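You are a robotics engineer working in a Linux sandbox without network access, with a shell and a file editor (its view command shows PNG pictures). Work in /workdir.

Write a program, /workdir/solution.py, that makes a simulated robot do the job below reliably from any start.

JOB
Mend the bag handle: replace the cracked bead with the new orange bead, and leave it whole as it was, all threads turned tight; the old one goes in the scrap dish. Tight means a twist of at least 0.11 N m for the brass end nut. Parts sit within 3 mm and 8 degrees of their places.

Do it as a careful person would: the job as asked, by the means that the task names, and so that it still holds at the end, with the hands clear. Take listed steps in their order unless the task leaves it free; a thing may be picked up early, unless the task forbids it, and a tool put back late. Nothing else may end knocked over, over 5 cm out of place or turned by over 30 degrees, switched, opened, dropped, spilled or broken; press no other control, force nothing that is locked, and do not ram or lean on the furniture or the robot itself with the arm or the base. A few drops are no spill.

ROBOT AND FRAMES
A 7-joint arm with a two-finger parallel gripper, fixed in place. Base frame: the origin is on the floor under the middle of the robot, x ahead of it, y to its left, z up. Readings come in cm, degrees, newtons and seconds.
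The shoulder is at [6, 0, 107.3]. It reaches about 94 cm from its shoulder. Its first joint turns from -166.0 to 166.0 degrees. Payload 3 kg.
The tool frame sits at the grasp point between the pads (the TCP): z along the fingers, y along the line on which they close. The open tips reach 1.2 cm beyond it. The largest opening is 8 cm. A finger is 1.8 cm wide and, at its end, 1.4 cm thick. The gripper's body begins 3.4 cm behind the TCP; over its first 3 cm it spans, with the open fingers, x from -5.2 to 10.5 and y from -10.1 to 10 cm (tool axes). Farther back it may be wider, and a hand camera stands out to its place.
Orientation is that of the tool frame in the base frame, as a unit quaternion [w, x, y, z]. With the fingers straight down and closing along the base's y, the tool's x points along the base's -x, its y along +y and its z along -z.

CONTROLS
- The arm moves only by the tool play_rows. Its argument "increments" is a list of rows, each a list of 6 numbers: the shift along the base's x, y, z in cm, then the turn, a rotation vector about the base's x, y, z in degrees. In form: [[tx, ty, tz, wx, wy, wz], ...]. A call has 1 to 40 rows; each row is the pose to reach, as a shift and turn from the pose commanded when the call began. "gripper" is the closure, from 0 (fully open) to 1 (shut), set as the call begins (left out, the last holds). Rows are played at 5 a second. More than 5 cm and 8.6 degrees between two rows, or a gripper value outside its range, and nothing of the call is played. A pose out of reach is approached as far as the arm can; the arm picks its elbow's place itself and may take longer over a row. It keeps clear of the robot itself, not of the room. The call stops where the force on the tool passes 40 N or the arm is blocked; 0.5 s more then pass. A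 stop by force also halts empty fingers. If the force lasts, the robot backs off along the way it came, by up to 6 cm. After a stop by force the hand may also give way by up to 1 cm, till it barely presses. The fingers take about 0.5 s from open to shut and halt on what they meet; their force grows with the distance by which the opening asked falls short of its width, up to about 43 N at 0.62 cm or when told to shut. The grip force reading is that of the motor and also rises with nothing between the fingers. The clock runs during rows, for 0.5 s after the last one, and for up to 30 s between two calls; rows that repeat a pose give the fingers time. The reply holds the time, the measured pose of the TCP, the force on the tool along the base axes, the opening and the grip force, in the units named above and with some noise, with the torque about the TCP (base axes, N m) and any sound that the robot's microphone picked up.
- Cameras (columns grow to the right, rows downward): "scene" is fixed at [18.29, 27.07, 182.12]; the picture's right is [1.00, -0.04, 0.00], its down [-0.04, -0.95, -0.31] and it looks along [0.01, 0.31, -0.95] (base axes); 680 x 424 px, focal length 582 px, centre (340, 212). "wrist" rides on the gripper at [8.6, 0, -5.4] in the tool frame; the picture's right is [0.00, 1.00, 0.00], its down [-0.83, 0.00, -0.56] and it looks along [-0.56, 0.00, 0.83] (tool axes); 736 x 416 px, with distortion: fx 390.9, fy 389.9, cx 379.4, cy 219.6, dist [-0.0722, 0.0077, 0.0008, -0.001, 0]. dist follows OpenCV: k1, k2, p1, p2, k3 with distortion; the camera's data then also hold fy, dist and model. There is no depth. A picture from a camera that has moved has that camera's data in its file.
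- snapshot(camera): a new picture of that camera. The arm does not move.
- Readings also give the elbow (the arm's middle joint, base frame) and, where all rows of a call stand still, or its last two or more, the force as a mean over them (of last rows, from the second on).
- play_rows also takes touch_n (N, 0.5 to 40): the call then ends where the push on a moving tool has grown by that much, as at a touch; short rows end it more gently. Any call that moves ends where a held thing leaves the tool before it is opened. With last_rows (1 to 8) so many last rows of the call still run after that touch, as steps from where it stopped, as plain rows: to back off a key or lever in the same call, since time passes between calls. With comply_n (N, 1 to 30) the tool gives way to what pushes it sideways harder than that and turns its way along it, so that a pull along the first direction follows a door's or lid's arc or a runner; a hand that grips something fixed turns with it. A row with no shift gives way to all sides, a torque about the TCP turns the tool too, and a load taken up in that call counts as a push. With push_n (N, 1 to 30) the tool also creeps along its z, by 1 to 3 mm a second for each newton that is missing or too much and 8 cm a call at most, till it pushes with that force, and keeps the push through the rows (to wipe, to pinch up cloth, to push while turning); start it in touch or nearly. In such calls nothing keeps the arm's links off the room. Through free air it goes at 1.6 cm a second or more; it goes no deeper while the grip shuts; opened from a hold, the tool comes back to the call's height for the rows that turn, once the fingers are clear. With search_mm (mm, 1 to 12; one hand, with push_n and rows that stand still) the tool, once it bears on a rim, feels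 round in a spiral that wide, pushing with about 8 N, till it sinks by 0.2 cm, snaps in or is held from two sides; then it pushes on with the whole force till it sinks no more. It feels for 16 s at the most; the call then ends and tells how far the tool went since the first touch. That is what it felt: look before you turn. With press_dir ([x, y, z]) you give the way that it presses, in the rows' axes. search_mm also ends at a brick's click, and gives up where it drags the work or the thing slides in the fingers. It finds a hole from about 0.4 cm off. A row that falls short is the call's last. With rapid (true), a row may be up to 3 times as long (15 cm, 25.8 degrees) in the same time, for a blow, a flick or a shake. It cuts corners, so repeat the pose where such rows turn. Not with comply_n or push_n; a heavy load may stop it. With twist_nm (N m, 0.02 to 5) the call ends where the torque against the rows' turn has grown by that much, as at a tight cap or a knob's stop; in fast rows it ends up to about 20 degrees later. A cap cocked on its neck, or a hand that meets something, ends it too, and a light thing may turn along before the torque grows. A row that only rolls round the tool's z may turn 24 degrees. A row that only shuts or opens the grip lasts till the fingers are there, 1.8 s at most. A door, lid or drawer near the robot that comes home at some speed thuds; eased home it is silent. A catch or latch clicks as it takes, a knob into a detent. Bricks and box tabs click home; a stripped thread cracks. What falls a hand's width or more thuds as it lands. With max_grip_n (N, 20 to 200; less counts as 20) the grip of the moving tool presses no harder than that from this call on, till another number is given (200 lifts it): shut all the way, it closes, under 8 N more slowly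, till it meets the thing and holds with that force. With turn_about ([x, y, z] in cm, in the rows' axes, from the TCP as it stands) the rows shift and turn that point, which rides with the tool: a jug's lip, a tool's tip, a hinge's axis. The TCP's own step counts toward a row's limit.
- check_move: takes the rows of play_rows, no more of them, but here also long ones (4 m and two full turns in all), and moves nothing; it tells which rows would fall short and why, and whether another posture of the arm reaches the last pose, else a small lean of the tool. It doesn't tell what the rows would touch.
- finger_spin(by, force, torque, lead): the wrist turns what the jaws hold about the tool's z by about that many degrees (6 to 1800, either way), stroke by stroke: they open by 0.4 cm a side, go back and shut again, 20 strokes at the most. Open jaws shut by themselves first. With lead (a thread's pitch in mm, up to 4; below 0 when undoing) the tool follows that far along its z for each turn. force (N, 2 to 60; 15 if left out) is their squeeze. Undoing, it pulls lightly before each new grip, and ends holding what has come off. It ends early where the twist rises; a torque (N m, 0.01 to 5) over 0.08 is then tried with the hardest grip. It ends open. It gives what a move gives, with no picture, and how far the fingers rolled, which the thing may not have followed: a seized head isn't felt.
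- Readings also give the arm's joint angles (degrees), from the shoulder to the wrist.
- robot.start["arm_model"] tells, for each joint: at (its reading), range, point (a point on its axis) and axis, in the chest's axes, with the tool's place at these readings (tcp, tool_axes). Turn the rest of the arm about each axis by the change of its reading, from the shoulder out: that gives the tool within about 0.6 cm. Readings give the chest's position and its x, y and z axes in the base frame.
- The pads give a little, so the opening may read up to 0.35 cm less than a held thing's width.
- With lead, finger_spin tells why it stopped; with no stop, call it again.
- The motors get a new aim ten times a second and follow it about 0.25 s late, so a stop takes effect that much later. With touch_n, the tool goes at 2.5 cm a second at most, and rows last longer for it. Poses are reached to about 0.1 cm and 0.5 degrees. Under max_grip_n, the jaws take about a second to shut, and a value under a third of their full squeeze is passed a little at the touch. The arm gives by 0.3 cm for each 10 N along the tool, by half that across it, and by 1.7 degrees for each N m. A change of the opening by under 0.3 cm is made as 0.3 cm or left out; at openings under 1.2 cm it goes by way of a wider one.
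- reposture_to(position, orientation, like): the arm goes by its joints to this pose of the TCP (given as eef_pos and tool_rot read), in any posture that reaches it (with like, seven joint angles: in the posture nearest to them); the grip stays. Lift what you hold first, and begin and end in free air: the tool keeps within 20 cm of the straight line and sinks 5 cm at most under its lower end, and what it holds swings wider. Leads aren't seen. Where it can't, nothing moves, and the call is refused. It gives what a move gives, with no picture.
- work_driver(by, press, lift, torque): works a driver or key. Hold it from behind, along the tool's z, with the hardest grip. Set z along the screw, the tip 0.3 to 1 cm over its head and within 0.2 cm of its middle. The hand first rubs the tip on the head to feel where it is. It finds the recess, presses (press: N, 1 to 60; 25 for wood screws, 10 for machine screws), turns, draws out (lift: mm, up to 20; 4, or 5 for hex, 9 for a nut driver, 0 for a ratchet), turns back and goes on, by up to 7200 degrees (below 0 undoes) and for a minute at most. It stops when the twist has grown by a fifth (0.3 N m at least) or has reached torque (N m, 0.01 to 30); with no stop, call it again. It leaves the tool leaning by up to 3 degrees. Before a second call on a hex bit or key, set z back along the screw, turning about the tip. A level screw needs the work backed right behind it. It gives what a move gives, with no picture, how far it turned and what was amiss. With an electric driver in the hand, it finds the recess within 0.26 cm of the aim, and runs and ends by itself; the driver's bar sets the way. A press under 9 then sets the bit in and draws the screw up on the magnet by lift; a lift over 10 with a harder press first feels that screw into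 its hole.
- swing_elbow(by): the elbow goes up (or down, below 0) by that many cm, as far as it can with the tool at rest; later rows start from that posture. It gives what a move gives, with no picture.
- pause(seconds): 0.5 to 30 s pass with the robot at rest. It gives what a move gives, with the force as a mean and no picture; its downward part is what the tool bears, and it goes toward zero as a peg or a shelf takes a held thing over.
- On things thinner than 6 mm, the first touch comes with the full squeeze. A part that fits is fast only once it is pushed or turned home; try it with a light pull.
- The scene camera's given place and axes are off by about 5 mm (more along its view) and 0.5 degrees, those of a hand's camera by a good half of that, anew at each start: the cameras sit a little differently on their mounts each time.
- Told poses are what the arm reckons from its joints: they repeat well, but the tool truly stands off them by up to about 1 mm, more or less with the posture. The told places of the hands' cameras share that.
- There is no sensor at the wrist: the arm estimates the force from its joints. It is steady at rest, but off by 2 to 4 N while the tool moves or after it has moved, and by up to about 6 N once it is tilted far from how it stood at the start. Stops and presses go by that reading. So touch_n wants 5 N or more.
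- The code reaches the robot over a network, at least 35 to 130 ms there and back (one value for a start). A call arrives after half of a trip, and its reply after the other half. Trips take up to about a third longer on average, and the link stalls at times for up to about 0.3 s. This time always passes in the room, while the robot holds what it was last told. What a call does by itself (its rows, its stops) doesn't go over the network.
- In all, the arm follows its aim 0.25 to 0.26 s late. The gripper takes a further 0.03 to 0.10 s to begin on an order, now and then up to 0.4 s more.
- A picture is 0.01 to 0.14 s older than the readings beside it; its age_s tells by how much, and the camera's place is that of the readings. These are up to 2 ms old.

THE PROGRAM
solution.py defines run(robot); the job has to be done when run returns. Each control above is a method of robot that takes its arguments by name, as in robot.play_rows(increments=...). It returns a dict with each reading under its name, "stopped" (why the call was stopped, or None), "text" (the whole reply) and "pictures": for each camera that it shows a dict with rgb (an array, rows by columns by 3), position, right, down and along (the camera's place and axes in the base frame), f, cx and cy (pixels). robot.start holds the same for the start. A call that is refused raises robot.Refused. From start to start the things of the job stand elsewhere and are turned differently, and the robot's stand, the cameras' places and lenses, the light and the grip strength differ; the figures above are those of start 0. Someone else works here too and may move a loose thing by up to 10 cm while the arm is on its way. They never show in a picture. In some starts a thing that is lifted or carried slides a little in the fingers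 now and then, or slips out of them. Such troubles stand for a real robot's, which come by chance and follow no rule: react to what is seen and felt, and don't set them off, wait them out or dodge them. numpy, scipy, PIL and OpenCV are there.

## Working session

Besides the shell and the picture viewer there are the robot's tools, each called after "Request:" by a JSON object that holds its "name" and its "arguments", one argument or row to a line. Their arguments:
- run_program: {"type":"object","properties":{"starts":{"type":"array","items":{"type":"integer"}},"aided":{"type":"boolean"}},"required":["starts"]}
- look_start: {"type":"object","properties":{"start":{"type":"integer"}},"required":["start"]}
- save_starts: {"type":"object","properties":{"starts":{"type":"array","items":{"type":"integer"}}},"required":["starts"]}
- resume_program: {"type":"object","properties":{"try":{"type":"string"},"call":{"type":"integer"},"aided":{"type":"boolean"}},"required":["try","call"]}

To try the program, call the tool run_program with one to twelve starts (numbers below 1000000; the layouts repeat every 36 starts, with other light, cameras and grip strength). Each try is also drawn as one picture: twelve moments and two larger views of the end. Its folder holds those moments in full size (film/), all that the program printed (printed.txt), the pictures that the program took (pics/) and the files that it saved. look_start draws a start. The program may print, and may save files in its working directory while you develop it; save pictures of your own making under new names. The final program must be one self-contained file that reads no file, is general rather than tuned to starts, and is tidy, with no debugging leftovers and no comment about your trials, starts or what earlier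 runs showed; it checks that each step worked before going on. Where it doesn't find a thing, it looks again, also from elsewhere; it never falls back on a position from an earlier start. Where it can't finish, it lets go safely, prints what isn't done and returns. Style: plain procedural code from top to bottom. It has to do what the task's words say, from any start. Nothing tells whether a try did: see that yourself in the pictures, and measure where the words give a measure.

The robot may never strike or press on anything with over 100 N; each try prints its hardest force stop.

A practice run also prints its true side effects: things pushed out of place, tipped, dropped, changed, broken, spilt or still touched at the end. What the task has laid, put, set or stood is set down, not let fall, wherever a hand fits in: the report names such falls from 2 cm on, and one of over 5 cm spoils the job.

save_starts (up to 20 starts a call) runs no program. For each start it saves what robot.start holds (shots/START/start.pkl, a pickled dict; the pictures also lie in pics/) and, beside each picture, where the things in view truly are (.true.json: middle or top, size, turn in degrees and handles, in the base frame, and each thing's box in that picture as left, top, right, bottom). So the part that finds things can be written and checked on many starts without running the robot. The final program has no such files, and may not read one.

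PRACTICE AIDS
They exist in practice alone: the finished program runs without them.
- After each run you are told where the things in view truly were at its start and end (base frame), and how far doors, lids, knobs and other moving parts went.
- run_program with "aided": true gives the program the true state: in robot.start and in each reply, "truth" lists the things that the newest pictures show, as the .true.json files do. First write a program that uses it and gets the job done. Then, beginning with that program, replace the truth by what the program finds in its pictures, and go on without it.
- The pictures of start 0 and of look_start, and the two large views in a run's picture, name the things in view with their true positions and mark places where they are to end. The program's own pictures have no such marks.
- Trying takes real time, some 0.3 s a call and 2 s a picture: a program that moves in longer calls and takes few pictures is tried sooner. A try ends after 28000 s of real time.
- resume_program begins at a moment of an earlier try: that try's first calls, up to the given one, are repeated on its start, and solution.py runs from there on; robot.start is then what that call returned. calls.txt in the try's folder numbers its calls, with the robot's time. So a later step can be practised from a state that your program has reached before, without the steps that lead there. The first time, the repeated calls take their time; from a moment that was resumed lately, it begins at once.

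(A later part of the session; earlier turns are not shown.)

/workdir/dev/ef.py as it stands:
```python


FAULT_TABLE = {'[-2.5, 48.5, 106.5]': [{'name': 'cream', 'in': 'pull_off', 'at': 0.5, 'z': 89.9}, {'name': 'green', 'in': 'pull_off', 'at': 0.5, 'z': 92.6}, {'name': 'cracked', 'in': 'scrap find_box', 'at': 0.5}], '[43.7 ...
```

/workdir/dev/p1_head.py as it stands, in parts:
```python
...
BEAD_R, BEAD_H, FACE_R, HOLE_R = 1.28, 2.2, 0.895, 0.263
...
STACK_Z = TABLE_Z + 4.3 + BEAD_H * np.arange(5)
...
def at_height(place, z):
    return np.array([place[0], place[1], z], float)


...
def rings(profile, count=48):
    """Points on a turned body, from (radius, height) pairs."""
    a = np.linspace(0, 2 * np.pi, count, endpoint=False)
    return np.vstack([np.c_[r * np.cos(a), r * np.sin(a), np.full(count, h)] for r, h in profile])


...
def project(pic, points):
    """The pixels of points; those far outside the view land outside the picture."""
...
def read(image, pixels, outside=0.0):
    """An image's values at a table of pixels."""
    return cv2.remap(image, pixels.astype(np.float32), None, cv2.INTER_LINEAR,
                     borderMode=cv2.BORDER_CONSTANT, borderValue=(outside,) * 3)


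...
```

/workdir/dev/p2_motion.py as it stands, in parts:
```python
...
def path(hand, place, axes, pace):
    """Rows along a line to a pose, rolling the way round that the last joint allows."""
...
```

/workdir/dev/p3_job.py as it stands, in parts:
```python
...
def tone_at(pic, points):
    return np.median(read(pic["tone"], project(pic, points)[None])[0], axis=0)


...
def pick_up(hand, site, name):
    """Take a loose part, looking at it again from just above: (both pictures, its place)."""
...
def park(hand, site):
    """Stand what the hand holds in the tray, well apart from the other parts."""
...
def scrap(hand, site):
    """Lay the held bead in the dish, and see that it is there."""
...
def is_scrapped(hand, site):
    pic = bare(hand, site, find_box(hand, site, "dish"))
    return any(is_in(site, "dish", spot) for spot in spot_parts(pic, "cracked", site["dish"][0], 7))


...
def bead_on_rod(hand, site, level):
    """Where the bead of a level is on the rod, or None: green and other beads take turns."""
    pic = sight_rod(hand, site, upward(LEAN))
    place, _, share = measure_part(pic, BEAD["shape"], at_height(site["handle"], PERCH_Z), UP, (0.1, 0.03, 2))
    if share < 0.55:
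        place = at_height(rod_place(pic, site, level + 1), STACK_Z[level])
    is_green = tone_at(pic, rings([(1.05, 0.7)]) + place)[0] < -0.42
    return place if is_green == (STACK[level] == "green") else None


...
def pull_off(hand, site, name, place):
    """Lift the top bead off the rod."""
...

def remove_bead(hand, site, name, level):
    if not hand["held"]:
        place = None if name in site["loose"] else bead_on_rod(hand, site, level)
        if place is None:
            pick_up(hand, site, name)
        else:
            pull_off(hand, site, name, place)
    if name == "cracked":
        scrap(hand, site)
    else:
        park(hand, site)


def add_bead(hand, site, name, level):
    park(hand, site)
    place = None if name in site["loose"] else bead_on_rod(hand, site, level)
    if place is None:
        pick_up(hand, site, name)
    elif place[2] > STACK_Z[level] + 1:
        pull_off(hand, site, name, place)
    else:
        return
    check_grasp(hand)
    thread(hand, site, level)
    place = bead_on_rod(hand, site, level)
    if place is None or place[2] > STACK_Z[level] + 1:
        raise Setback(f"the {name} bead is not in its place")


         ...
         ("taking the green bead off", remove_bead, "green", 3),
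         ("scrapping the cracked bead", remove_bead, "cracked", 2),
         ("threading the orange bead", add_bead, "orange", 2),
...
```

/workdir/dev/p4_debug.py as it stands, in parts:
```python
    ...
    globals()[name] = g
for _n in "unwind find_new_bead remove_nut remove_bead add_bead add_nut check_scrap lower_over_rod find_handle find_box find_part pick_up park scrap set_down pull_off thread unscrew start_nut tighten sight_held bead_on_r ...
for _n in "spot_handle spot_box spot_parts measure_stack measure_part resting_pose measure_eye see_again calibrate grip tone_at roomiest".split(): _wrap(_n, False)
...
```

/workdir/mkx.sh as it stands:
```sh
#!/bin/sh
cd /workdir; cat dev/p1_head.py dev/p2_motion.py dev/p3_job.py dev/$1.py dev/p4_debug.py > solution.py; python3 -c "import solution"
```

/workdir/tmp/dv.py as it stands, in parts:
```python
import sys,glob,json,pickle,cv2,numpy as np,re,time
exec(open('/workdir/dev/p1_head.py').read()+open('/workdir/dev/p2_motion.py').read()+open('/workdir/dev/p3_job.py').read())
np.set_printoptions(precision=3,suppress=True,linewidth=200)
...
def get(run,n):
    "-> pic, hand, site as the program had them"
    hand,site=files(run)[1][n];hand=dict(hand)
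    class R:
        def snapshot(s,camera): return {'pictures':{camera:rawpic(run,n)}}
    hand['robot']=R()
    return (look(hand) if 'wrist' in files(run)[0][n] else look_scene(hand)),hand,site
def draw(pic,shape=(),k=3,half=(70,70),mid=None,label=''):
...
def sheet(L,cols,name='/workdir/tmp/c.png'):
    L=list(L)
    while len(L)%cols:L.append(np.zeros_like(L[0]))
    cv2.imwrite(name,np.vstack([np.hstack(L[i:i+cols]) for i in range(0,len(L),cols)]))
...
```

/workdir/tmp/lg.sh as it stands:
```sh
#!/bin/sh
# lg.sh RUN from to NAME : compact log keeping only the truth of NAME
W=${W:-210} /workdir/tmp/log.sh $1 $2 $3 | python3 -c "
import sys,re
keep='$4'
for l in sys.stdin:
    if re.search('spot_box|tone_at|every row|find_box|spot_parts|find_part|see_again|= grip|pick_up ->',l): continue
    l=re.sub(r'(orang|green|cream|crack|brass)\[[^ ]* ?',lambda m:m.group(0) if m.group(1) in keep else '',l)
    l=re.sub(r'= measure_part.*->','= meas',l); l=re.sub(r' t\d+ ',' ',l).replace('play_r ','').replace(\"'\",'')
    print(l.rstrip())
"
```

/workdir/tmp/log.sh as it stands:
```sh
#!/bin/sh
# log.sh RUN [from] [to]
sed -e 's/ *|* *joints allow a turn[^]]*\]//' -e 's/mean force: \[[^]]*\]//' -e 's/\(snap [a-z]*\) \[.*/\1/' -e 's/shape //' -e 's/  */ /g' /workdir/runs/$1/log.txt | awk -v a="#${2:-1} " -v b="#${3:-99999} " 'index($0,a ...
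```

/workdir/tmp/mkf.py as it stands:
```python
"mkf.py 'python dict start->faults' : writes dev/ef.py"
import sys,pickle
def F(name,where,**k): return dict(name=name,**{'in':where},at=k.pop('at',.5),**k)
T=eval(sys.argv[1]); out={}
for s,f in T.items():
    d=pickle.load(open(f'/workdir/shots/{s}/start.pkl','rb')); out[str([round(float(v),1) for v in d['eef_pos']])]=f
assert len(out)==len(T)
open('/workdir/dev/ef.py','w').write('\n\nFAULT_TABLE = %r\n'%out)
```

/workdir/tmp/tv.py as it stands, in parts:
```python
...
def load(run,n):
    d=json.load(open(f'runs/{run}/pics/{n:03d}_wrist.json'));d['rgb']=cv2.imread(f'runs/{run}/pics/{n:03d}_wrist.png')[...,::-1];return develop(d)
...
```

View /workdir/tmp/c.png

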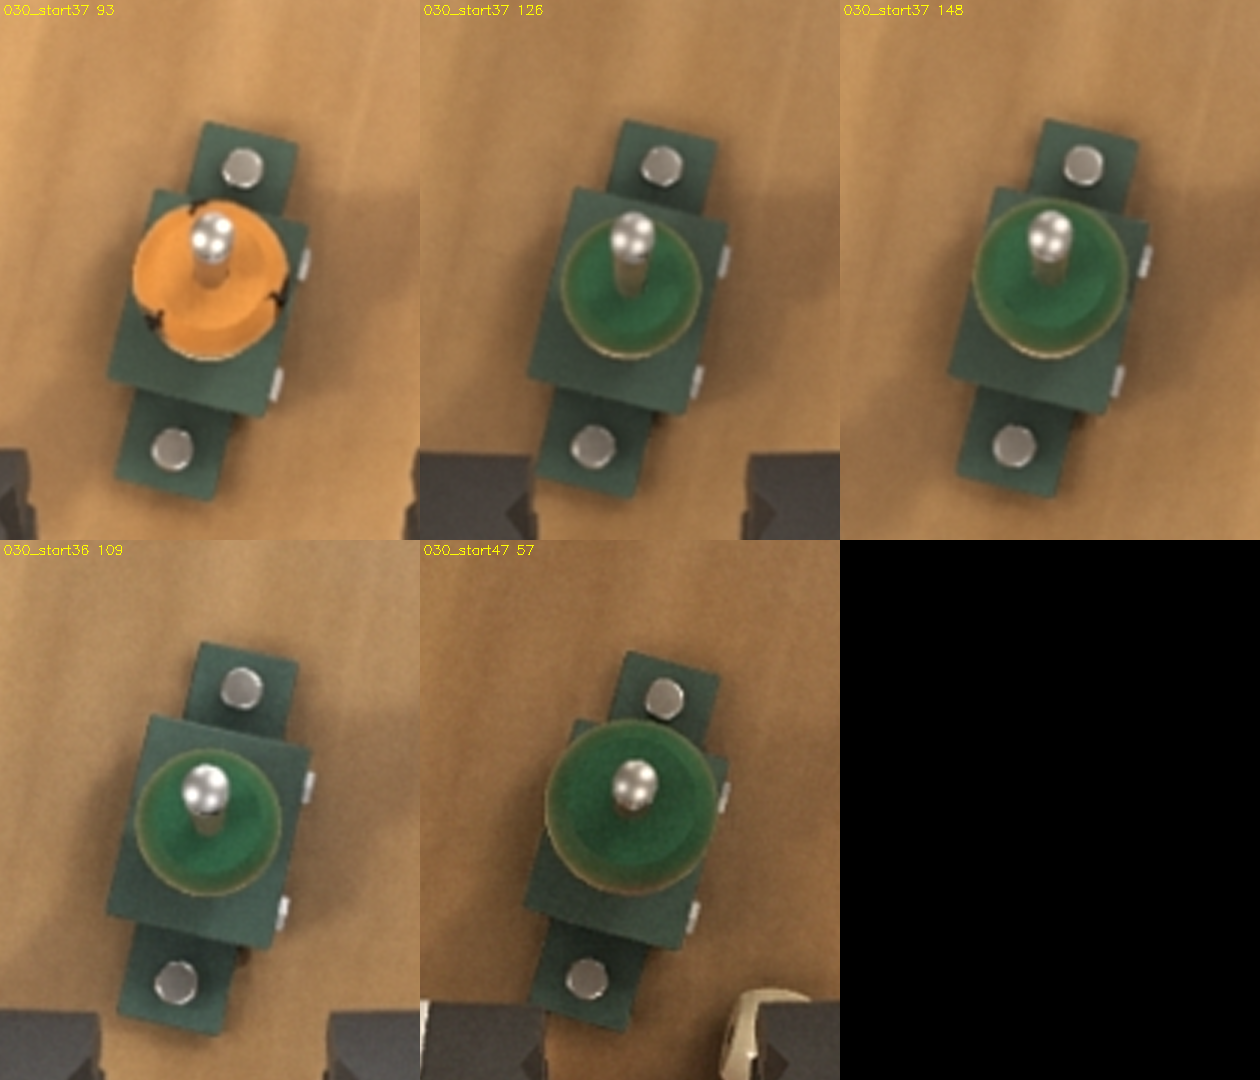

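```bash
cd /workdir; cat > tmp/br2.py <<'E'
import sys; sys.path.insert(0,'/workdir/tmp')
from dv import *
import collections
rows=pickle.load(open('/workdir/tmp/br_rows.pkl','rb'))
out=collections.defaultdict(list)
for run,n,level,on in rows:
    try: pic,hand,site=get(run,n)
    except Exception as e: print(run,n,e); continue
    top=on[-1] if on else ('none',0)
    place=at_height(site['handle'],STACK_Z[level])
    t=tone_at(pic,rings([(0.6,1.1)])+place)
    t2=tone_at(pic,rings([(0.6,1.1),(0.75,1.1)])+place)
    out[(level,top)].append(np.r_[t,t2])
for k,v in sorted(out.items()):
    v=np.array(v); print(k,len(v),'\n   min',v.min(0),'\n   max',v.max(0))
E
python3 tmp/br2.py
```

```text
(2, ('cracke', 82.7)) 26 
   min [ 0.123  0.156 -0.304  0.117  0.163 -0.277] 
   max [0.172 0.316 0.101 0.171 0.317 0.12 ]
(2, ('green ', 80.5)) 6 
   min [-0.791 -0.084 -0.504 -0.787 -0.079 -0.496] 
   max [-0.734 -0.037 -0.206 -0.733 -0.033 -0.192]
(2, ('orange', 82.7)) 19 
   min [ 0.261  0.499 -0.43   0.247  0.513 -0.416] 
   max [ 0.369  1.115 -0.01   0.367  1.117 -0.005]
(3, ('cracke', 82.7)) 1 
   min [0.139 0.28  0.149 0.139 0.288 0.155] 
   max [0.139 0.28  0.149 0.139 0.288 0.155]
(3, ('green ', 82.7)) 2 
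   min [-0.738 -0.052 -0.423 -0.734 -0.049 -0.397] 
   max [-0.732 -0.051 -0.371 -0.727 -0.046 -0.347]
(3, ('green ', 84.9)) 47 
   min [-0.807 -0.129 -0.788 -0.818 -0.129 -0.766] 
   max [-0.671 -0.013 -0.144 -0.675 -0.011 -0.126]
(3, ('none', 0)) 6 
   min [-0.439 -0.246 -0.406 -0.44  -0.246 -0.407] 
   max [-0.437 -0.244 -0.263 -0.438 -0.245 -0.264]
(4, ('cream ', 87.1)) 48 
   min [-0.205 -0.213  0.069 -0.21  -0.219  0.069] 
   max [-0.149 -0.179  0.561 -0.149 -0.178  0.572]
(4, ('green ', 84.9)) 9 
   min [-0.761 -0.058 -0.576 -0.751 -0.053 -0.559] 
   max [-0.747 -0.05  -0.451 -0.742 -0.046 -0.429]
```

```bash
cd /workdir; cp dev/p3_job.py dev/p3_v4.py; cp dev/p2_motion.py dev/p2_v4.py; cp dev/p1_head.py dev/p1_v4.py
python3 - <<'E'
p='/workdir/dev/p3_job.py'; s=open(p).read()
s=s.replace('''    is_green = tone_at(pic, rings([(1.05, 0.7)]) + place)[0] < -0.42
''','''    is_green = tone_at(pic, rings([(0.6, BEAD_H / 2)]) + place)[0] < -0.45
''')
old=s[s.index('def remove_bead('):s.index('def add_bead(')]
new='''def take_bead(hand, site, name, level):
    """Get a bead into the hand, from the rod or from where it has fallen."""
    if not hand["held"]:
        place = None if name in site["loose"] else bead_on_rod(hand, site, level)
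        if place is None:
            pick_up(hand, site, name)
        else:
            pull_off(hand, site, name, place)


def remove_bead(hand, site, name, level):
    take_bead(hand, site, name, level)
    park(hand, site)


def scrap_bead(hand, site, name, level):
    if name not in site["loose"] or not is_scrapped(hand, site):
        take_bead(hand, site, name, level)
        scrap(hand, site)


'''
s=s.replace(old,new)
s=s.replace('("scrapping the cracked bead", remove_bead, "cracked", 2)','("scrapping the cracked bead", scrap_bead, "cracked", 2)')
open(p,'w').write(s)
p='/workdir/dev/p4_debug.py'; s=open(p).read()
s=s.replace('remove_nut remove_bead add_bead','remove_nut remove_bead scrap_bead add_bead')
open(p,'w').write(s)
E
tmp/lg.sh 030_start59 100 135 crack | cut -c1-190 | head -70
```

```text
 #100 snap wrist crack[28.4,56.7,94.0]/0/4.0
 > sight_held
 = meas [[28.43 56.65 94.02], [-0.03 0. 1. ], 0.86]
 held [-0.23 0.02 0.6 ] axis lean 43.6 side -0.3
 > set_down [[36.1 58.38 74. ]] [33, 22]
 = roomiest -> [[35.95 58.58 76.2 ], R(-47,43.6)]
 clearance 0.27
 FAULT {name: cracked, in: scrap set_down, at: 1, tilt: -40, skip: -1, used: 1}
 #102 9 [35.9 58.55 92.61] F [-0.8 -0.7 0.2] gap 1.74 0N q [ 50 29 16 100 -14 53 -61] STOP the held thing left the tool
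 SETBACK set_down the part slipped out of the fingers
 SETBACK scrap the part slipped out of the fingers
 SETBACK remove_bead the part slipped out of the fingers
> remove_bead cracked 2
 > bead_on_rod 2
 #103 14 [42.13 64.43 92.55] F [-0.3 -0.4 2.3] gap 1.74 0N q [ 63 36 3 95 -67 42 -73]
 #104 snap wrist crack[35.8,60.9,75.7]/90/168.0
 = meas [[45.71 64.78 89.1 ], [ 0.03 -0.01 1. ], 0.27]
 = measure_stack [45.54 64.94 74.02] 3 False -> [[45.7 65.01 74.02], 0.44]
 > pick_up cracked
 #105 2 {gripper: 0.575} [42.15 64.42 92.55] F [-0.4 -0.2 2.3] gap 3.44 0N q [ 63 36 3 95 -67 42 -73]
 #106 7 [27.92 56.75 94.63] F [0.2 1.2 2.2] gap 3.44 0N q [ 68 16 7 123 -72 43 -62]
 #107 snap wrist crack[35.8,60.9,75.7]/90/168.0
 = resting_pose cracked [35.9 60.95 75.5 ] -> [[35.81 60.91 75.78], [ 0.13 0.99 -0.01], 0.63]
 = roomiest -> [[35.76 60.56 76.35], R(-97,5.0)]
 clearance -0.20
 #109 18 [34.62 60. 92.93] F [-0.6 0. 0.8] gap 3.44 0N q [ 58 30 8 98 -6 55 -30]
 #110 4 [35.8 60.56 92.59] F [-0.3 0.4 0. ] gap 3.44 0N q [ 58 29 7 101 -2 46 -18]
 #111 13 {touch_n: 12} [35.72 60.51 80.82] F [-0.1 -0.7 0.8] gap 3.44 0N q [ 59 41 5 102 -3 33 -18]
 #112 snap wrist crack[35.8,60.9,75.7]/90/168.0
 = meas [[35.85 60.81 75.78], [0.13 0.99 0.02], 0.79]
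 #113 3 [35.85 60.52 79.15] F [-0.8 -0.6 0.7] gap 3.44 0N q [ 59 43 5 101 -3 32 -18]
 #114 6 {touch_n: 9} [35.86 60.56 77.78] F [-0.8 -1.1 2.3] gap 3.44 0N q [ 59 44 5 100 -3 31 -18] STOP stopped in row 5: the force on the tool changed by as much as was asked
 SETBACK pick_up the fingers met something beside the cracked part
 SETBACK remove_bead the fingers met something beside the cracked part
#115 9 [35.81 60.46 92.54] F [0.3 0.4 0. ] gap 3.44 0N q [ 57 29 7 102 -2 44 -18]
> remove_bead cracked 2
 > pick_up cracked
 #116 2 {gripper: 0.575} [35.82 60.47 92.54] F [0.2 0.4 0.3] gap 3.44 0N q [ 57 29 7 102 -2 44 -18]
 #117 18 [28.95 59.2 94.4 ] F [-0.6 0.3 3.8] gap 3.44 0N q [ 69 22 8 111 -55 52 -65]
 #118 4 [27.82 58.91 94.51] F [0. 0.1 2. ] gap 3.44 0N q [ 70 19 6 119 -71 44 -63]
 #119 snap wrist crack[35.8,61.0,75.7]/90/168.0
 = resting_pose cracked [36.01 61.11 75.5 ] -> [[35.78 61.02 75.78], [0.12 0.99 0.01], 0.67]
 = roomiest -> [[35.74 60.67 76.35], R(-97,5.0)]
 clearance -0.13
 #121 18 [34.72 60.49 92.96] F [-1.4 0.2 0.8] gap 3.44 0N q [ 58 31 7 96 -6 55 -30]
 #122 4 [35.73 60.63 92.57] F [-0.2 -1.4 0.6] gap 3.44 0N q [ 58 29 6 102 -2 44 -19]
 #123 13 {touch_n: 12} [35.74 60.69 80.79] F [-0.2 0.3 0.5] gap 3.44 0N q [ 58 41 6 101 -4 33 -18]
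 #124 snap wrist crack[35.8,61.0,75.7]/90/168.0
 = meas [[35.82 60.94 75.78], [0.13 0.99 0.02], 0.79]
 #125 3 [35.73 60.55 79.19] F [ 0.7 -0.7 0.4] gap 3.44 0N q [ 58 43 6 100 -4 33 -17]
 #126 6 {touch_n: 9} [35.77 60.67 77.81] F [-0.4 0. 0.5] gap 3.44 0N q [ 59 45 5 100 -4 31 -17] STOP stopped in row 5: the force on the tool changed by as much as was asked
 SETBACK pick_up the fingers met something beside the cracked part
 SETBACK remove_bead the fingers met something beside the cracked part
#127 9 [35.74 60.61 92.57] F [-0.2 -0.6 -0.5] gap 3.44 0N q [ 57 29 8 102 -3 45 -17]
> remove_bead cracked 2
 > pick_up cracked
 #128 2 {gripper: 0.575} [35.73 60.62 92.55] F [ 0. -0.7 -0.4] gap 3.44 0N q [ 57 29 8 102 -3 45 -17]
 #129 18 [28.98 59.19 94.36] F [-0.1 0.2 1.8] gap 3.44 0N q [ 66 23 11 111 -55 53 -65]
 #130 4 [27.85 59.03 94.52] F [-0.3 0.7 2.6] gap 3.44 0N q [ 67 19 9 118 -72 44 -64]
 #131 snap wrist crack[35.8,61.1,75.7]/90/169.0
 = resting_pose cracked [35.98 61.22 75.5 ] -> [[35.78 61.15 75.78], [0.13 0.99 0.01], 0.69]
 = roomiest -> [[35.73 60.8 76.35], R(-98,5.0)]
 clearance -0.24
 #133 18 [34.63 60.67 92.92] F [-1.2 -0.9 0.1] gap 3.44 0N q [ 57 31 10 96 -8 56 -29]
 #134 4 [35.74 60.77 92.64] F [-1.1 -0.6 0.3] gap 3.44 0N q [ 56 29 8 101 -3 46 -16]
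 #135 13 {touch_n: 12} [35.74 60.77 80.83] F [-0.3 0.8 1.7] gap 3.44 0N q [ 58 41 6 101 -4 34 -16]
```

```bash
cd /workdir; python3 tmp/mkf.py "{23:[F('cream','lower_over_rod',at=1,skip=1)],24:[F('orange','pick_up',z=78,tilt=30)],25:[F('nut','start_nut',at=.3)],26:[F('nut','lower_over_rod',at=1,skip=1)],30:[F('green','thread',at=1)],32:[F('cracked','pull_off',z=91)],16:[F('nut','unscrew',z=92)],17:[F('green','pull_off',z=91),F('cream','thread',at=.5)]}" && ./mkx.sh ef
```

```text
(no output)
```

Request:
{"name": "run_program", "arguments": {
  "starts": [23,24,25,26,30,32,16,17],
  "aided": true
}}

```text
start 23: the program ran to its end; ended at 700 s after 214 calls; force stops 0; side effects: none; picture: runs/031_start23/film.png
truly, at the start (base frame, cm): cream bead middle [45.5, 65.0, 78.3], turned 0.0 degrees; green bead middle [45.5, 65.0, 80.5], turned 0.0 degrees; orange bead middle [13.0, 58.5, 75.6], turned 0.0 degrees; green bead middle [45.5, 65.0, 84.9], turned 0.0 degrees; cream bead middle [45.5, 65.0, 87.1], turned 0.0 degrees; handle rod middle [45.5, 65.0, 81.7], turned 0.0 degrees; brass end nut middle [45.5, 65.0, 89.8], turned 0.0 degrees; cracked bead middle [45.5, 65.0, 82.7], turned 0.0 degrees; scrap dish top [36.1, 58.3, 74.5], turned 22.0 degrees; bead tray middle [17.5, 57.5, 74.5], turned 0.0 degrees
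truly, at the end (base frame, cm): cream bead middle [45.5, 65.0, 78.3], turned 0.0 degrees; green bead middle [45.5, 65.0, 80.5], turned 0.0 degrees; orange bead middle [45.5, 65.0, 82.7], turned -23.0 degrees; green bead middle [45.5, 65.0, 84.9], turned -2.0 degrees; cream bead middle [45.4, 65.0, 87.1], turned 13.0 degrees; handle rod middle [45.5, 65.0, 81.7], turned 0.0 degrees; brass end nut middle [45.5, 65.0, 89.8], turned -177.0 degrees; cracked bead middle [36.2, 58.3, 75.6], turned -56.0 degrees; scrap dish top [36.1, 58.3, 74.5], turned 22.0 degrees; scrap dish middle [36.1, 58.3, 75.3], turned 22.0 degrees; bead tray middle [17.5, 57.5, 74.5], turned 0.0 degrees; bag handle leaflet middle [4.9, 89.1, 87.3], turned 12.0 degrees
FAULT cream lower_over_rod; #168 Setback in threading the cream bead: the part slipped out of the fingers.
The handle is mended, its nut is tight and the cracked bead is in the scrap dish.

start 24: the program ran to its end; ended at 704 s after 223 calls; force stops 0; side effects: none; picture: runs/031_start24/film.png
truly, at the start (base frame, cm): cream bead middle [50.5, 55.0, 78.3], turned 0.0 degrees; green bead middle [50.5, 55.0, 80.5], turned 0.0 degrees; orange bead middle [18.0, 48.5, 75.6], turned 0.0 degrees; green bead middle [50.5, 55.0, 84.9], turned 0.0 degrees; cream bead middle [50.5, 55.0, 87.1], turned 0.0 degrees; handle rod middle [50.5, 55.0, 81.7], turned 0.0 degrees; brass end nut middle [50.5, 55.0, 89.8], turned 0.0 degrees; cracked bead middle [50.5, 55.0, 82.7], turned 0.0 degrees; scrap dish top [17.5, 62.5, 74.5], turned 0.0 degrees
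truly, at the end (base frame, cm): cream bead middle [50.5, 55.0, 78.3], turned 0.0 degrees; green bead middle [50.5, 55.0, 80.5], turned 0.0 degrees; orange bead middle [50.5, 55.0, 82.7], turned 32.0 degrees; green bead middle [50.5, 55.0, 84.9], turned 2.0 degrees; cream bead middle [50.5, 55.0, 87.1], turned 20.0 degrees; brass end nut middle [50.5, 55.0, 89.8], turned 178.0 degrees; cracked bead middle [17.5, 62.3, 75.6], turned 44.0 degrees; scrap dish top [17.5, 62.5, 74.5], turned 0.0 degrees; scrap dish middle [17.5, 62.5, 75.3], turned 0.0 degrees; bead tray middle [22.7, 47.5, 74.5], turned 0.0 degrees; bag handle leaflet middle [15.5, 87.4, 87.3], turned 5.0 degrees
FAULT orange pick_up; #111 Setback in threading the orange bead: the part slipped out of the fingers.
#121 Setback in threading the orange bead: the orange part is no longer where it was.
The handle is mended, its nut is tight and the cracked bead is in the scrap dish.

start 25: the program ran to its end; ended at 712 s after 228 calls; force stops 0; side effects: none; picture: runs/031_start25/film.png
truly, at the start (base frame, cm): cream bead middle [45.5, 65.0, 78.3], turned 0.0 degrees; green bead middle [45.5, 65.0, 80.5], turned 0.0 degrees; orange bead middle [13.0, 58.5, 75.6], turned 0.0 degrees; green bead middle [45.5, 65.0, 84.9], turned 0.0 degrees; cream bead middle [45.5, 65.0, 87.1], turned 0.0 degrees; handle rod middle [45.5, 65.0, 81.7], turned 0.0 degrees; brass end nut middle [45.5, 65.0, 89.8], turned 0.0 degrees; cracked bead middle [45.5, 65.0, 82.7], turned 0.0 degrees; scrap dish top [12.5, 72.5, 74.5], turned 0.0 degrees; bead tray middle [17.5, 57.5, 74.5], turned 0.0 degrees
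truly, at the end (base frame, cm): cream bead middle [45.5, 65.0, 78.3], turned 0.0 degrees; green bead middle [45.5, 65.0, 80.5], turned 0.0 degrees; orange bead middle [45.5, 65.0, 82.7], turned -17.0 degrees; green bead middle [45.5, 65.0, 84.9], turned -1.0 degrees; cream bead middle [45.5, 65.0, 87.1], turned -1.0 degrees; handle rod middle [45.5, 65.0, 81.7], turned 0.0 degrees; brass end nut middle [45.5, 65.0, 89.8], turned 0.0 degrees; cracked bead middle [12.3, 72.5, 75.6], turned 27.0 degrees; scrap dish top [12.5, 72.6, 74.5], turned 0.0 degrees; scrap dish middle [12.5, 72.6, 75.3], turned 0.0 degrees; bead tray middle [17.5, 57.5, 74.5], turned 0.0 degrees; bag handle leaflet middle [13.9, 101.2, 87.3], turned -6.0 degrees
FAULT nut start_nut; #186 Setback in screwing the nut tight: the part slipped out of the fingers.
The handle is mended, its nut is tight and the cracked bead is in the scrap dish.

start 26: the program ran to its end; ended at 669 s after 206 calls; force stops 0; side effects: none; picture: runs/031_start26/film.png
truly, at the start (base frame, cm): cream bead middle [35.5, 65.0, 78.3], turned 0.0 degrees; green bead middle [35.5, 65.0, 80.5], turned 0.0 degrees; orange bead middle [3.0, 58.5, 75.6], turned 0.0 degrees; green bead middle [35.5, 65.0, 84.9], turned 0.0 degrees; cream bead middle [35.5, 65.0, 87.1], turned 0.0 degrees; brass end nut middle [35.5, 65.0, 89.8], turned 0.0 degrees; cracked bead middle [35.5, 65.0, 82.7], turned 0.0 degrees; scrap dish top [23.6, 68.5, 74.5], turned -103.0 degrees
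truly, at the end (base frame, cm): cream bead middle [35.5, 65.0, 78.3], turned 0.0 degrees; green bead middle [35.5, 65.0, 80.5], turned 0.0 degrees; orange bead middle [35.5, 65.0, 82.7], turned -28.0 degrees; green bead middle [35.5, 65.0, 84.9], turned -7.0 degrees; cream bead middle [35.5, 65.0, 87.1], turned -2.0 degrees; handle rod middle [35.5, 65.0, 81.7], turned 0.0 degrees; brass end nut middle [35.5, 65.0, 89.8], turned -178.0 degrees; cracked bead middle [23.7, 68.5, 75.6], turned -41.0 degrees; scrap dish top [23.6, 68.5, 74.5], turned -103.0 degrees; scrap dish middle [23.6, 68.5, 75.3], turned -103.0 degrees; bead tray middle [7.5, 57.5, 74.5], turned 0.0 degrees; bag handle leaflet middle [-5.7, 92.1, 87.3], turned -1.0 degrees; repair slip middle [44.5, 88.0, 74.0], turned 7.0 degrees
FAULT nut lower_over_rod; #182 Setback in screwing the nut tight: the part slipped out of the fingers.
The handle is mended, its nut is tight and the cracked bead is in the scrap dish.

start 30: the program ran to its end; ended at 820 s after 268 calls; force stops 0; side effects: none; picture: runs/031_start30/film.png
truly, at the start (base frame, cm): cream bead middle [50.5, 60.0, 78.3], turned 0.0 degrees; green bead middle [50.5, 60.0, 80.5], turned 0.0 degrees; orange bead middle [18.0, 53.5, 75.6], turned 0.0 degrees; green bead middle [50.5, 60.0, 84.9], turned 0.0 degrees; cream bead middle [50.5, 60.0, 87.1], turned 0.0 degrees; handle rod middle [50.5, 60.0, 81.7], turned 0.0 degrees; brass end nut middle [50.5, 60.0, 89.8], turned 0.0 degrees; cracked bead middle [50.5, 60.0, 82.7], turned 0.0 degrees; scrap dish top [17.5, 67.5, 74.5], turned 0.0 degrees
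truly, at the end (base frame, cm): cream bead middle [50.5, 60.0, 78.3], turned 0.0 degrees; green bead middle [50.5, 60.0, 80.5], turned 0.0 degrees; orange bead middle [50.5, 60.0, 82.7], turned -20.0 degrees; green bead middle [50.5, 60.0, 84.9], turned -128.0 degrees; cream bead middle [50.5, 60.0, 87.1], turned -1.0 degrees; handle rod middle [50.5, 60.0, 81.7], turned 0.0 degrees; brass end nut middle [50.5, 60.0, 89.8], turned -174.0 degrees; cracked bead middle [17.5, 67.4, 75.6], turned -17.0 degrees; scrap dish top [17.5, 67.5, 74.5], turned 0.0 degrees; scrap dish middle [17.5, 67.5, 75.3], turned 0.0 degrees; bead tray middle [22.5, 52.5, 74.5], turned 0.0 degrees; bag handle leaflet middle [16.8, 93.1, 87.3], turned 7.0 degrees
FAULT green thread; #138 Setback in threading the green bead: the part slipped out of the fingers.
#146 Setback in threading the green bead: the hand met something on its way down.
#153 Setback in threading the green bead: the hand met something on its way down.
#160 Setback in threading the green bead: the hand met something on its way down.
#176 Setback in threading the green bead: the green part needs a new grip.
The handle is mended, its nut is tight and the cracked bead is in the scrap dish.

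start 32: the program ran to its end; ended at 695 s after 211 calls; force stops 0; side effects: none; picture: runs/031_start32/film.png
truly, at the start (base frame, cm): cream bead middle [40.5, 60.0, 78.3], turned 0.0 degrees; green bead middle [40.5, 60.0, 80.5], turned 0.0 degrees; orange bead middle [8.0, 53.5, 75.6], turned 0.0 degrees; green bead middle [40.5, 60.0, 84.9], turned 0.0 degrees; cream bead middle [40.5, 60.0, 87.1], turned 0.0 degrees; handle rod middle [40.5, 60.0, 81.7], turned 0.0 degrees; brass end nut middle [40.5, 60.0, 89.8], turned 0.0 degrees; cracked bead middle [40.5, 60.0, 82.7], turned 0.0 degrees; scrap dish top [7.5, 67.5, 74.5], turned 0.0 degrees; bead tray middle [12.5, 52.5, 74.5], turned 0.0 degrees
truly, at the end (base frame, cm): cream bead middle [40.5, 60.0, 78.3], turned 0.0 degrees; green bead middle [40.5, 60.0, 80.5], turned 0.0 degrees; orange bead middle [40.5, 60.0, 82.7], turned -28.0 degrees; green bead middle [40.5, 60.0, 84.9], turned -2.0 degrees; cream bead middle [40.5, 60.0, 87.1], turned -4.0 degrees; handle rod middle [40.5, 60.0, 81.7], turned 0.0 degrees; brass end nut middle [40.5, 60.0, 89.8], turned -178.0 degrees; cracked bead middle [7.4, 67.3, 75.6], turned 30.0 degrees; scrap dish top [7.5, 67.5, 74.5], turned 0.0 degrees; scrap dish middle [7.5, 67.5, 75.3], turned 0.0 degrees; bead tray middle [12.5, 52.5, 74.5], turned 0.0 degrees; bag handle leaflet middle [7.5, 89.0, 87.3], turned -9.0 degrees
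FAULT cracked pull_off; #89 Setback in scrapping the cracked bead: the part slipped out of the fingers.
The handle is mended, its nut is tight and the cracked bead is in the scrap dish.

start 16: the program ran to its end; ended at 1063 s after 231 calls; force stops 0; side effects: none; picture: runs/031_start16/film.png
truly, at the start (base frame, cm): cream bead middle [40.5, 65.0, 78.3], turned 0.0 degrees; green bead middle [40.5, 65.0, 80.5], turned 0.0 degrees; orange bead middle [8.0, 58.5, 75.6], turned 0.0 degrees; green bead middle [40.5, 65.0, 84.9], turned 0.0 degrees; cream bead middle [40.5, 65.0, 87.1], turned 0.0 degrees; handle rod middle [40.5, 65.0, 81.7], turned 0.0 degrees; brass end nut middle [40.5, 65.0, 89.8], turned 0.0 degrees; cracked bead middle [40.5, 65.0, 82.7], turned 0.0 degrees; scrap dish top [7.5, 72.5, 74.5], turned 0.0 degrees
truly, at the end (base frame, cm): cream bead middle [40.5, 65.0, 78.3], turned -2.0 degrees; green bead middle [40.5, 65.0, 80.5], turned -2.0 degrees; orange bead middle [40.5, 65.0, 82.7], turned -29.0 degrees; green bead middle [40.5, 65.0, 84.9], turned -10.0 degrees; cream bead middle [40.5, 65.0, 87.1], turned -11.0 degrees; handle rod middle [40.5, 65.0, 81.7], turned 0.0 degrees; brass end nut middle [40.5, 65.0, 89.8], turned 180.0 degrees; cracked bead middle [7.3, 72.5, 75.6], turned 24.0 degrees; scrap dish top [7.5, 72.5, 74.5], turned 0.0 degrees; scrap dish middle [7.5, 72.5, 75.3], turned 0.0 degrees; bead tray middle [12.5, 57.5, 74.5], turned 0.0 degrees; bag handle leaflet middle [9.0, 95.7, 87.3], turned -16.0 degrees
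FAULT nut unscrew; #36 Setback in taking the nut off: the part slipped out of the fingers.
#37 Setback in taking the nut off: the arm was stopped: stopped in row 5: the held thing left the tool; the commanded pose is now the measured one.
#54 Setback in taking the nut off: the nut did not come off.
The handle is mended, its nut is tight and the cracked bead is in the scrap dish.

start 17: the program ran to its end; ended at 733 s after 235 calls; force stops 0; side effects: none; picture: runs/031_start17/film.png
truly, at the start (base frame, cm): cream bead middle [40.5, 65.0, 78.3], turned 0.0 degrees; green bead middle [40.5, 65.0, 80.5], turned 0.0 degrees; orange bead middle [8.0, 58.5, 75.6], turned 0.0 degrees; green bead middle [40.5, 65.0, 84.9], turned 0.0 degrees; cream bead middle [40.5, 65.0, 87.1], turned 0.0 degrees; handle rod middle [40.5, 65.0, 81.7], turned 0.0 degrees; brass end nut middle [40.5, 65.0, 89.8], turned 0.0 degrees; cracked bead middle [40.5, 65.0, 82.7], turned 0.0 degrees; scrap dish top [7.5, 72.5, 74.5], turned 0.0 degrees; bead tray middle [12.5, 57.5, 74.5], turned 0.0 degrees
truly, at the end (base frame, cm): cream bead middle [40.5, 65.0, 78.3], turned 0.0 degrees; green bead middle [40.5, 65.0, 80.5], turned 0.0 degrees; orange bead middle [40.5, 65.0, 82.7], turned -25.0 degrees; green bead middle [40.5, 65.0, 84.9], turned -10.0 degrees; cream bead middle [40.5, 65.0, 87.1], turned 124.0 degrees; handle rod middle [40.5, 65.0, 81.7], turned 0.0 degrees; brass end nut middle [40.5, 65.0, 89.8], turned -178.0 degrees; cracked bead middle [7.5, 72.5, 75.6], turned -3.0 degrees; scrap dish top [7.5, 72.5, 74.5], turned 0.0 degrees; scrap dish middle [7.5, 72.5, 75.3], turned 0.0 degrees; bead tray middle [12.5, 57.5, 74.5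], turned 0.0 degrees; bag handle leaflet middle [-4.1, 93.5, 87.3], turned 3.0 degrees
FAULT green pull_off; #72 Setback in taking the green bead off: the part slipped out of the fingers.
#138 Setback in threading the green bead: the green part is no longer where it was.
FAULT cream thread; #173 Setback in threading the cream bead: the part slipped out of the fingers.
The handle is mended, its nut is tight and the cracked bead is in the scrap dish.
```

```bash
cd /workdir; tmp/lg.sh 031_start30 137 172 green | cut -c1-200 | grep -v "^ *> \|SETBACK" | head -60; echo; tmp/lg.sh 031_start16 34 62 brass | cut -c1-330 | grep -v "^ *> \|SETBACK" | head -50
```

```text
 #137 10 [22.59 49.82 92.57] F [ 1.9 -1.6 0.2] gap 2.3 22N q [ 82 5 -10 140 -100 24 -52]
 FAULT {name: green, in: thread, at: 1, skip: -1, used: 1}
 #138 10 [46.98 59.63 92.58] F [ 0.7 -1.4 -0.2] gap 1.84 0N q [ 70 34 -12 100 -59 36 -75] STOP the held thing left the tool
 #139 2 [47.13 59.71 92.65] F [ 1.4 -0.8 -0.5] gap 1.84 0N q [ 70 34 -12 100 -60 36 -75]
 #140 snap wrist
 = meas [[50.15 59.94 89.1 ], [-0.01 0.01 1. ], 0.31]
 = measure_stack [50.46 59.89 74.01] 4 False -> [[50.41 59.79 74.01], 0.46]
 #141 2 {gripper: 0.575} [47.12 59.71 92.64] F [ 1.4 -0.8 -0.6] gap 3.46 0N q [ 70 34 -12 100 -60 36 -75]
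 #142 4 [38.8 58.81 94.57] F [ 1.2 -0.7 0.6] gap 3.46 0N q [ 78 25 -12 110 -62 39 -70]
 #143 snap wrist
 = resting_pose green [46.98 59.83 75.5 ] -> [[46.95 59.83 75.28], [-0.01 1. -0.03], 0.51]
 = roomiest -> [[46.95 59.82 75.95], R(-89,25.0)]
 clearance -1.72
 #145 16 [46.95 59.78 92.62] F [-0.2 -0.1 1. ] gap 3.46 0N q [ 62 69 -8 28 -6 104 -34]
 #146 14 {touch_n: 12} [46.85 60.16 87.93] F [-5.4 -1.4 2.6] gap 3.38 0N q [ 64 69 -12 35 -3 97 -33] STOP stopped in row 7: the force on the tool changed by as much as was asked
#147 4 [46.87 59.78 92.38] F [-0.9 -1. 0.2] gap 3.46 0N q [ 63 69 -12 30 -3 103 -34]
 #148 2 {gripper: 0.575} [46.89 59.8 92.45] F [-0.8 -0.5 0.4] gap 3.46 0N q [ 63 69 -12 29 -3 103 -34]
 #149 16 [38.88 59.16 94.65] F [ 1.8 -0.3 0.7] gap 3.46 0N q [ 84 26 -20 110 -57 36 -73]
 #150 snap wrist
 = resting_pose green [46.95 59.83 75.5 ] -> [[46.95 59.89 75.28], [-0.03 1. 0.01], 0.46]
 = roomiest -> [[46.95 59.87 75.95], R(-88,25.0)]
 clearance -1.65
 #152 16 [46.94 59.8 92.55] F [-0.5 -1. 0.8] gap 3.46 0N q [ 64 67 -13 32 -2 102 -35]
 #153 14 {touch_n: 12} [46.66 60.21 87.61] F [-2.4 -0.3 1.5] gap 3.42 0N q [ 65 67 -13 40 -2 94 -34] STOP stopped in row 7: the force on the tool changed by as much as was asked
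#154 4 [46.75 60.15 92.52] F [-0.8 0. 1.2] gap 3.46 0N q [ 64 67 -13 33 -3 101 -35]
 #155 2 {gripper: 0.575} [46.73 60.16 92.5 ] F [-0.7 0. 1.1] gap 3.46 0N q [ 64 67 -13 33 -3 101 -35]
 #156 16 [38.83 59.08 94.71] F [ 1.3 -0.2 0.5] gap 3.46 0N q [ 82 26 -18 110 -59 37 -71]
 #157 snap wrist
 = resting_pose green [46.95 59.89 75.5 ] -> [[46.97 59.84 75.28], [ 0.02 1. -0.05], 0.45]
 = roomiest -> [[46.96 59.49 75.85], R(-91,5.0)]
 clearance -1.71
 #159 20 [46.93 59.51 92.54] F [0.3 0.8 0.8] gap 3.46 0N q [ 62 37 -9 88 11 52 -40]
 #160 14 {touch_n: 12} [46.84 59.58 88.13] F [-3.2 0.2 1.6] gap 3.42 0N q [ 61 41 -8 88 10 47 -40] STOP stopped in row 6: the force on the tool changed by as much as was asked
#161 4 [46.92 59.51 92.58] F [-1.4 0.8 1.4] gap 3.46 0N q [ 61 37 -8 87 10 52 -39]
 #162 2 {gripper: 0.575} [46.91 59.51 92.56] F [-1.5 0.9 1.4] gap 3.46 0N q [ 61 37 -8 87 10 52 -39]
 #163 20 [38.78 59.01 94.6 ] F [-0.5 0.6 -1. ] gap 3.46 0N q [ 81 26 -16 110 -60 38 -71]
 #164 snap wrist
 = resting_pose green [46.97 59.84 75.5 ] -> [[47.43 59.83 75.1 ], [0. 0. 1.], 0.27]
 = resting_pose green [46.97 59.84 75.5 ] -> [[47.43 59.83 75.1 ], [0. 0. 1.], 0.27]
 #165 12 [ 10.75 61.79 105.04] F [ 1.7 -0.6 0. ] gap 3.46 0N q [ 93 8 0 119 -59 48 -76]
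 #166 snap wrist green[25.3,67.8,75.1]/180/-47.0
 = resting_pose green [25.46 67.61 75.5 ] -> [[25.4 67.64 75.1 ], [ 0. -0. 1.], 0.71]
 #167 6 [17.97 64.24 94.61] F [1.1 0. 1.9] gap 3.46 0N q [ 93 22 -8 114 -65 40 -68]
 #168 snap wrist green[25.3,67.8,75.1]/180/-47.0
 = resting_pose green [25.4 67.64 75.5 ] -> [[25.31 67.69 75.1 ], [0. 0. 1.], 0.52]
 = roomiest -> [[25.6 67.76 75.7 ], R(14,0.0)]
 clearance 0.50
 #170 8 [25.57 67.82 92.6 ] F [ 0.1 -1.9 0.8] gap 3.46 0N q [ 64 37 12 88 -8 56 -115]
 #171 14 {touch_n: 12} [25.56 67.77 80.15] F [-0.4 -1.4 0.6] gap 3.46 0N q [ 66 48 9 87 -10 45 -114]
 #172 snap wrist green[25.3,67.8,75.1]/180/-47.0

 #34 finger {by: -1060.0, force: 15, lead: -0.8} [40.53 64.96 90.61] F [ 0.3 -0.9 -0.7] gap 1.89 18N q [ 43 46 26 79 -22 59 -189] STOP it has come off its thread and is still held fingers rolled: -36
 #35 3 {gripper: 0.83375, max_grip_n: 25} [40.53 64.96 90.59] F [ 0.1 -0.9 -0.7] gap 1.89 18N q [ 43 46 26 79 -22 59 -189]
 held [-0. -0. 1.06] axis lean 0.6 side 0.9
 FAULT {name: nut, in: unscrew, at: 0.5, z: 92, skip: -1, used: 1}
 #36 6 {touch_n: 11} [40.55 64.97 92.26] F [ 0. 0.5 -0.3] gap 1.49 16N q [ 43 45 26 78 -22 61 -189] STOP the held thing left the tool
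 #37 18 [40.43 64.71 92.42] F [0. 1.1 0.1] gap 1.3 0N q [ 46 44 22 79 -18 60 -158] STOP stopped in row 5: the held thing left the tool
 #38 18 [39.71 63.52 93.39] F [-0.4 0.7 -0.9] gap 1.3 0N q [ 63 38 -1 83 1 59 -30]
 #39 5 [39.57 63.29 93.6 ] F [-0.2 0.5 0.1] gap 1.3 0N q [66 38 -5 84 4 59 -3]
 #40 snap wrist brass[40.5,65.0,90.3]/0/-67.0
 = measure_stack [40.48 65.05 74.02] 5 True -> [[40.48 65.11 74.02], 0.88]
 = meas [[40.49 65.11 89.18], [ 0. -0. 1.], 0.67]
 = meas [[40.49 65.11 89.18], [ 0. -0. 1.], 0.67]
 = meas [[40.48 65.11 89.18], [ 0. -0. 1.], 0.67]
 = nut_on_rod -> [40.48 65.11 89.18]
 #41 2 {gripper: 0.575} [39.58 63.28 93.59] F [-0.2 0.5 -0.1] gap 3.4 0N q [66 38 -5 84 4 59 -3]
 #42 4 [40.4 65.07 93.63] F [-1.3 -0.4 -0.5] gap 3.4 0N q [66 42 -5 77 4 61 -2]
 #43 4 [40.53 65.14 91.52] F [-0.8 1.6 0.3] gap 3.4 0N q [66 43 -5 77 4 59 -2]
 #44 4 [40.49 65.14 90. ] F [ 0.1 0.6 -0.5] gap 3.4 0N q [65 45 -4 77 4 59 -2]
 #45 finger {by: -1800.0, force: 15, lead: -0.8} [40.54 64.82 90.22] F [-0.3 -0.4 0.4] gap 3.21 0N q [ 52 45 14 78 -12 58 -21] fingers rolled: -570.0 | strokes: 8
 #46 swing_ {by: 20} [40.54 64.82 90.22] F [-0.4 -0.5 0.5] gap 3.21 0N q [ 52 45 14 78 -12 58 -21] out of reach, approached as far as the arm can: row 1
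 #47 finger {by: -1800.0, force: 15, lead: -0.8} [40.53 64.92 90.32] F [-0.7 0.4 1.3] gap 3.11 0N q [ 50 45 17 78 -15 59 -17] fingers rolled: -477.0 | strokes: 8
 #48 swing_ {by: 20} [40.53 64.92 90.32] F [-0.8 0.6 1.3] gap 3.11 0N q [ 50 45 17 78 -15 59 -17] out of reach, approached as far as the arm can: row 1
 #49 finger {by: -1800.0, force: 15, lead: -0.8} [40.54 65. 90.6 ] F [-0.4 1.2 0.6] gap 3.07 0N q [ 48 45 19 78 -17 59 -22] fingers rolled: -487.0 | strokes: 8
 #50 swing_ {by: 20} [40.52 65.02 90.61] F [-0.1 1.2 0.2] gap 3.07 0N q [ 60 44 4 78 -4 58 -28] out of reach, approached as far as the arm can: row 1
 #51 finger {by: -1346.0, force: 15, lead: -0.8} [40.61 64.99 90.66] F [0.6 0.3 0.7] gap 3.07 0N q [61 44 2 78 -2 58 47] fingers rolled: -464.0 | strokes: 9
 #52 swing_ {by: 20} [40.61 64.99 90.66] F [0.6 0.5 0.6] gap 3.07 0N q [61 44 2 78 -2 58 47] out of reach, approached as far as the arm can: row 1
 #53 finger {by: -882.0, force: 15, lead: -0.8} [40.62 64.99 90.75] F [ 0.6 0.9 -0.1] gap 3.15 0N q [59 44 4 78 -4 58 51] STOP it turns too hard, or the strokes slip, at about 0.38 N m fingers rolled
 #54 2 {gripper: 0.575} [40.61 64.99 90.75] F [0.5 0.8 0. ] gap 3.46 0N q [59 44 4 78 -4 58 51]
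#55 2 [40.58 64.98 92.59] F [ 0.6 0. -0.4] gap 3.46 0N q [59 42 5 78 -4 60 51]
 #56 8 [39.6 63.29 93.61] F [-0.1 1.8 0.4] gap 3.46 0N q [ 51 38 14 84 -10 59 6]
 #57 snap wrist brass[40.5,65.0,90.3]/0/-71.0
 = measure_stack [40.48 65.05 74.02] 5 True -> [[40.48 65.09 74.02], 0.87]
 = meas [[40.48 65.1 89.18], [-0. -0. 1.], 0.63]
 = meas [[40.48 65.09 89.18], [-0. -0. 1.], 0.63]
 = meas [[40.48 65.1 89.44], [0. 0. 1.], 0.85]
 = nut_on_rod -> [40.48 65.1 89.44]
 #58 2 {gripper: 0.575} [39.59 63.3 93.61] F [-0.1 1.8 0.5] gap 3.46 0N q [ 52 38 14 84 -10 59 6]
 #59 4 [40.47 65.09 93.59] F [-1. 0.3 0.5] gap 3.46 0N q [ 52 43 14 76 -10 62 5]
 #60 3 [40.51 65.11 91.75] F [-0.7 0.1 0.6] gap 3.46 0N q [ 52 44 13 77 -11 60 5]
 #61 4 [40.44 65.14 90.31] F [-0.3 0.3 -0.1] gap 3.46 0N q [ 53 45 13 78 -11 58 6]
 #62 finger {by: -1800.0, force: 15, lead: -0.8} [40.45 65.07 90.76] F [ 0.6 1.2 -1.3] gap 2.02 18N q [ 42 47 28 77 -23 61 -73] STOP it has come off its thread and is still held fingers rolled: -146.
```

```bash
cd /workdir; W=420 tmp/lg.sh 031_start16 27 33 brass | cut -c1-300 | grep -v "^ *> \|SETBACK" | head -20; grep "^ *#53\|^ *#62" runs/031_start16/log.txt | cut -c100-600; grep "^ *#40\|^ *#57" runs/031_start16/log.txt | cut -c1-300;python3 - <<'E'
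import sys; sys.path.insert(0,'/workdir/tmp')
from dv import *
L=[]
for run,n in [('031_start16',40),('031_start16',57)]:
    pic,hand,site=get(run,n)
    mid=project(pic,at_height(site['handle'],88))
    L.append(draw(pic,(),k=3,half=(80,80),mid=mid,label=f'{run} {n}'))
pic,hand,site=get('031_start30',143)
L.append(draw(pic,(),k=3,half=(80,80),mid=project(pic,np.array([48,59.8,75.3])),label='30 143'))
sheet(L,3)
E
```

```text
 #27 4 [40.48 65.02 93.56] F [0.4 0.6 1.1] gap 3.36 0N q [ 53 42 12 77 -10 62 5]
 #28 4 [40.49 65.09 91.38] F [ 0.2 -0.4 0.5] gap 3.36 0N q [ 53 44 12 78 -10 59 5]
 #29 4 [40.44 65.13 89.74] F [-0.4 0.1 -0.2] gap 3.36 0N q [ 54 45 12 77 -10 58 5]
 #30 finger {by: -1800.0, force: 15, lead: -0.8} [40.58 64.97 89.86] F [-0.4 0.1 0.6] gap 3.11 0N q [ 32 54 45 76 -40 66 -191] fingers rolled: -930.0 | strokes: 6
 #31 swing_ {by: 20} [40.55 64.99 89.88] F [-0.3 -0.3 0.3] gap 3.11 0N q [ 45 47 23 78 -20 60 -200] out of reach, approached as far as the arm can: row 1
 #32 finger {by: -1800.0, force: 15, lead: -0.8} [40.54 65.01 90.06] F [-0.4 0.3 0.5] gap 3.11 0N q [ 34 52 40 77 -36 63 -183] fingers rolled: -890.0 | strokes: 6
 #33 swing_ {by: 20} [40.55 65.04 90.1 ] F [-0.7 -0.8 0.3] gap 3.11 0N q [ 58 44 5 79 -5 57 -197] out of reach, approached as far as the arm can: row 1
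1] gap 3.15 0N q [59 44  4 78 -4 58 51] STOP it turns too hard, or the strokes slip, at about 0.38 N m fingers rolled: -397.0 | strokes: 6
.3] gap 2.02 18N q [ 42  47  28  77 -23  61 -73] STOP it has come off its thread and is still held fingers rolled: -146.0 | strokes: 4
    #40 snap wrist orang[8.0,58.5,75.6]/0/0.0 green[40.5,65.0,84.9]/0/0.0 cream[40.5,65.0,87.1]/0/1.0 brass[40.5,65.0,90.3]/0/-67.0 crack[40.5,65.0,82.7]/0/0.0
    #57 snap wrist orang[8.0,58.5,75.6]/0/0.0 green[40.5,65.0,84.9]/0/0.0 cream[40.5,65.0,87.1]/0/1.0 brass[40.5,65.0,90.3]/0/-71.0 crack[40.5,65.0,82.7]/0/0.0
```

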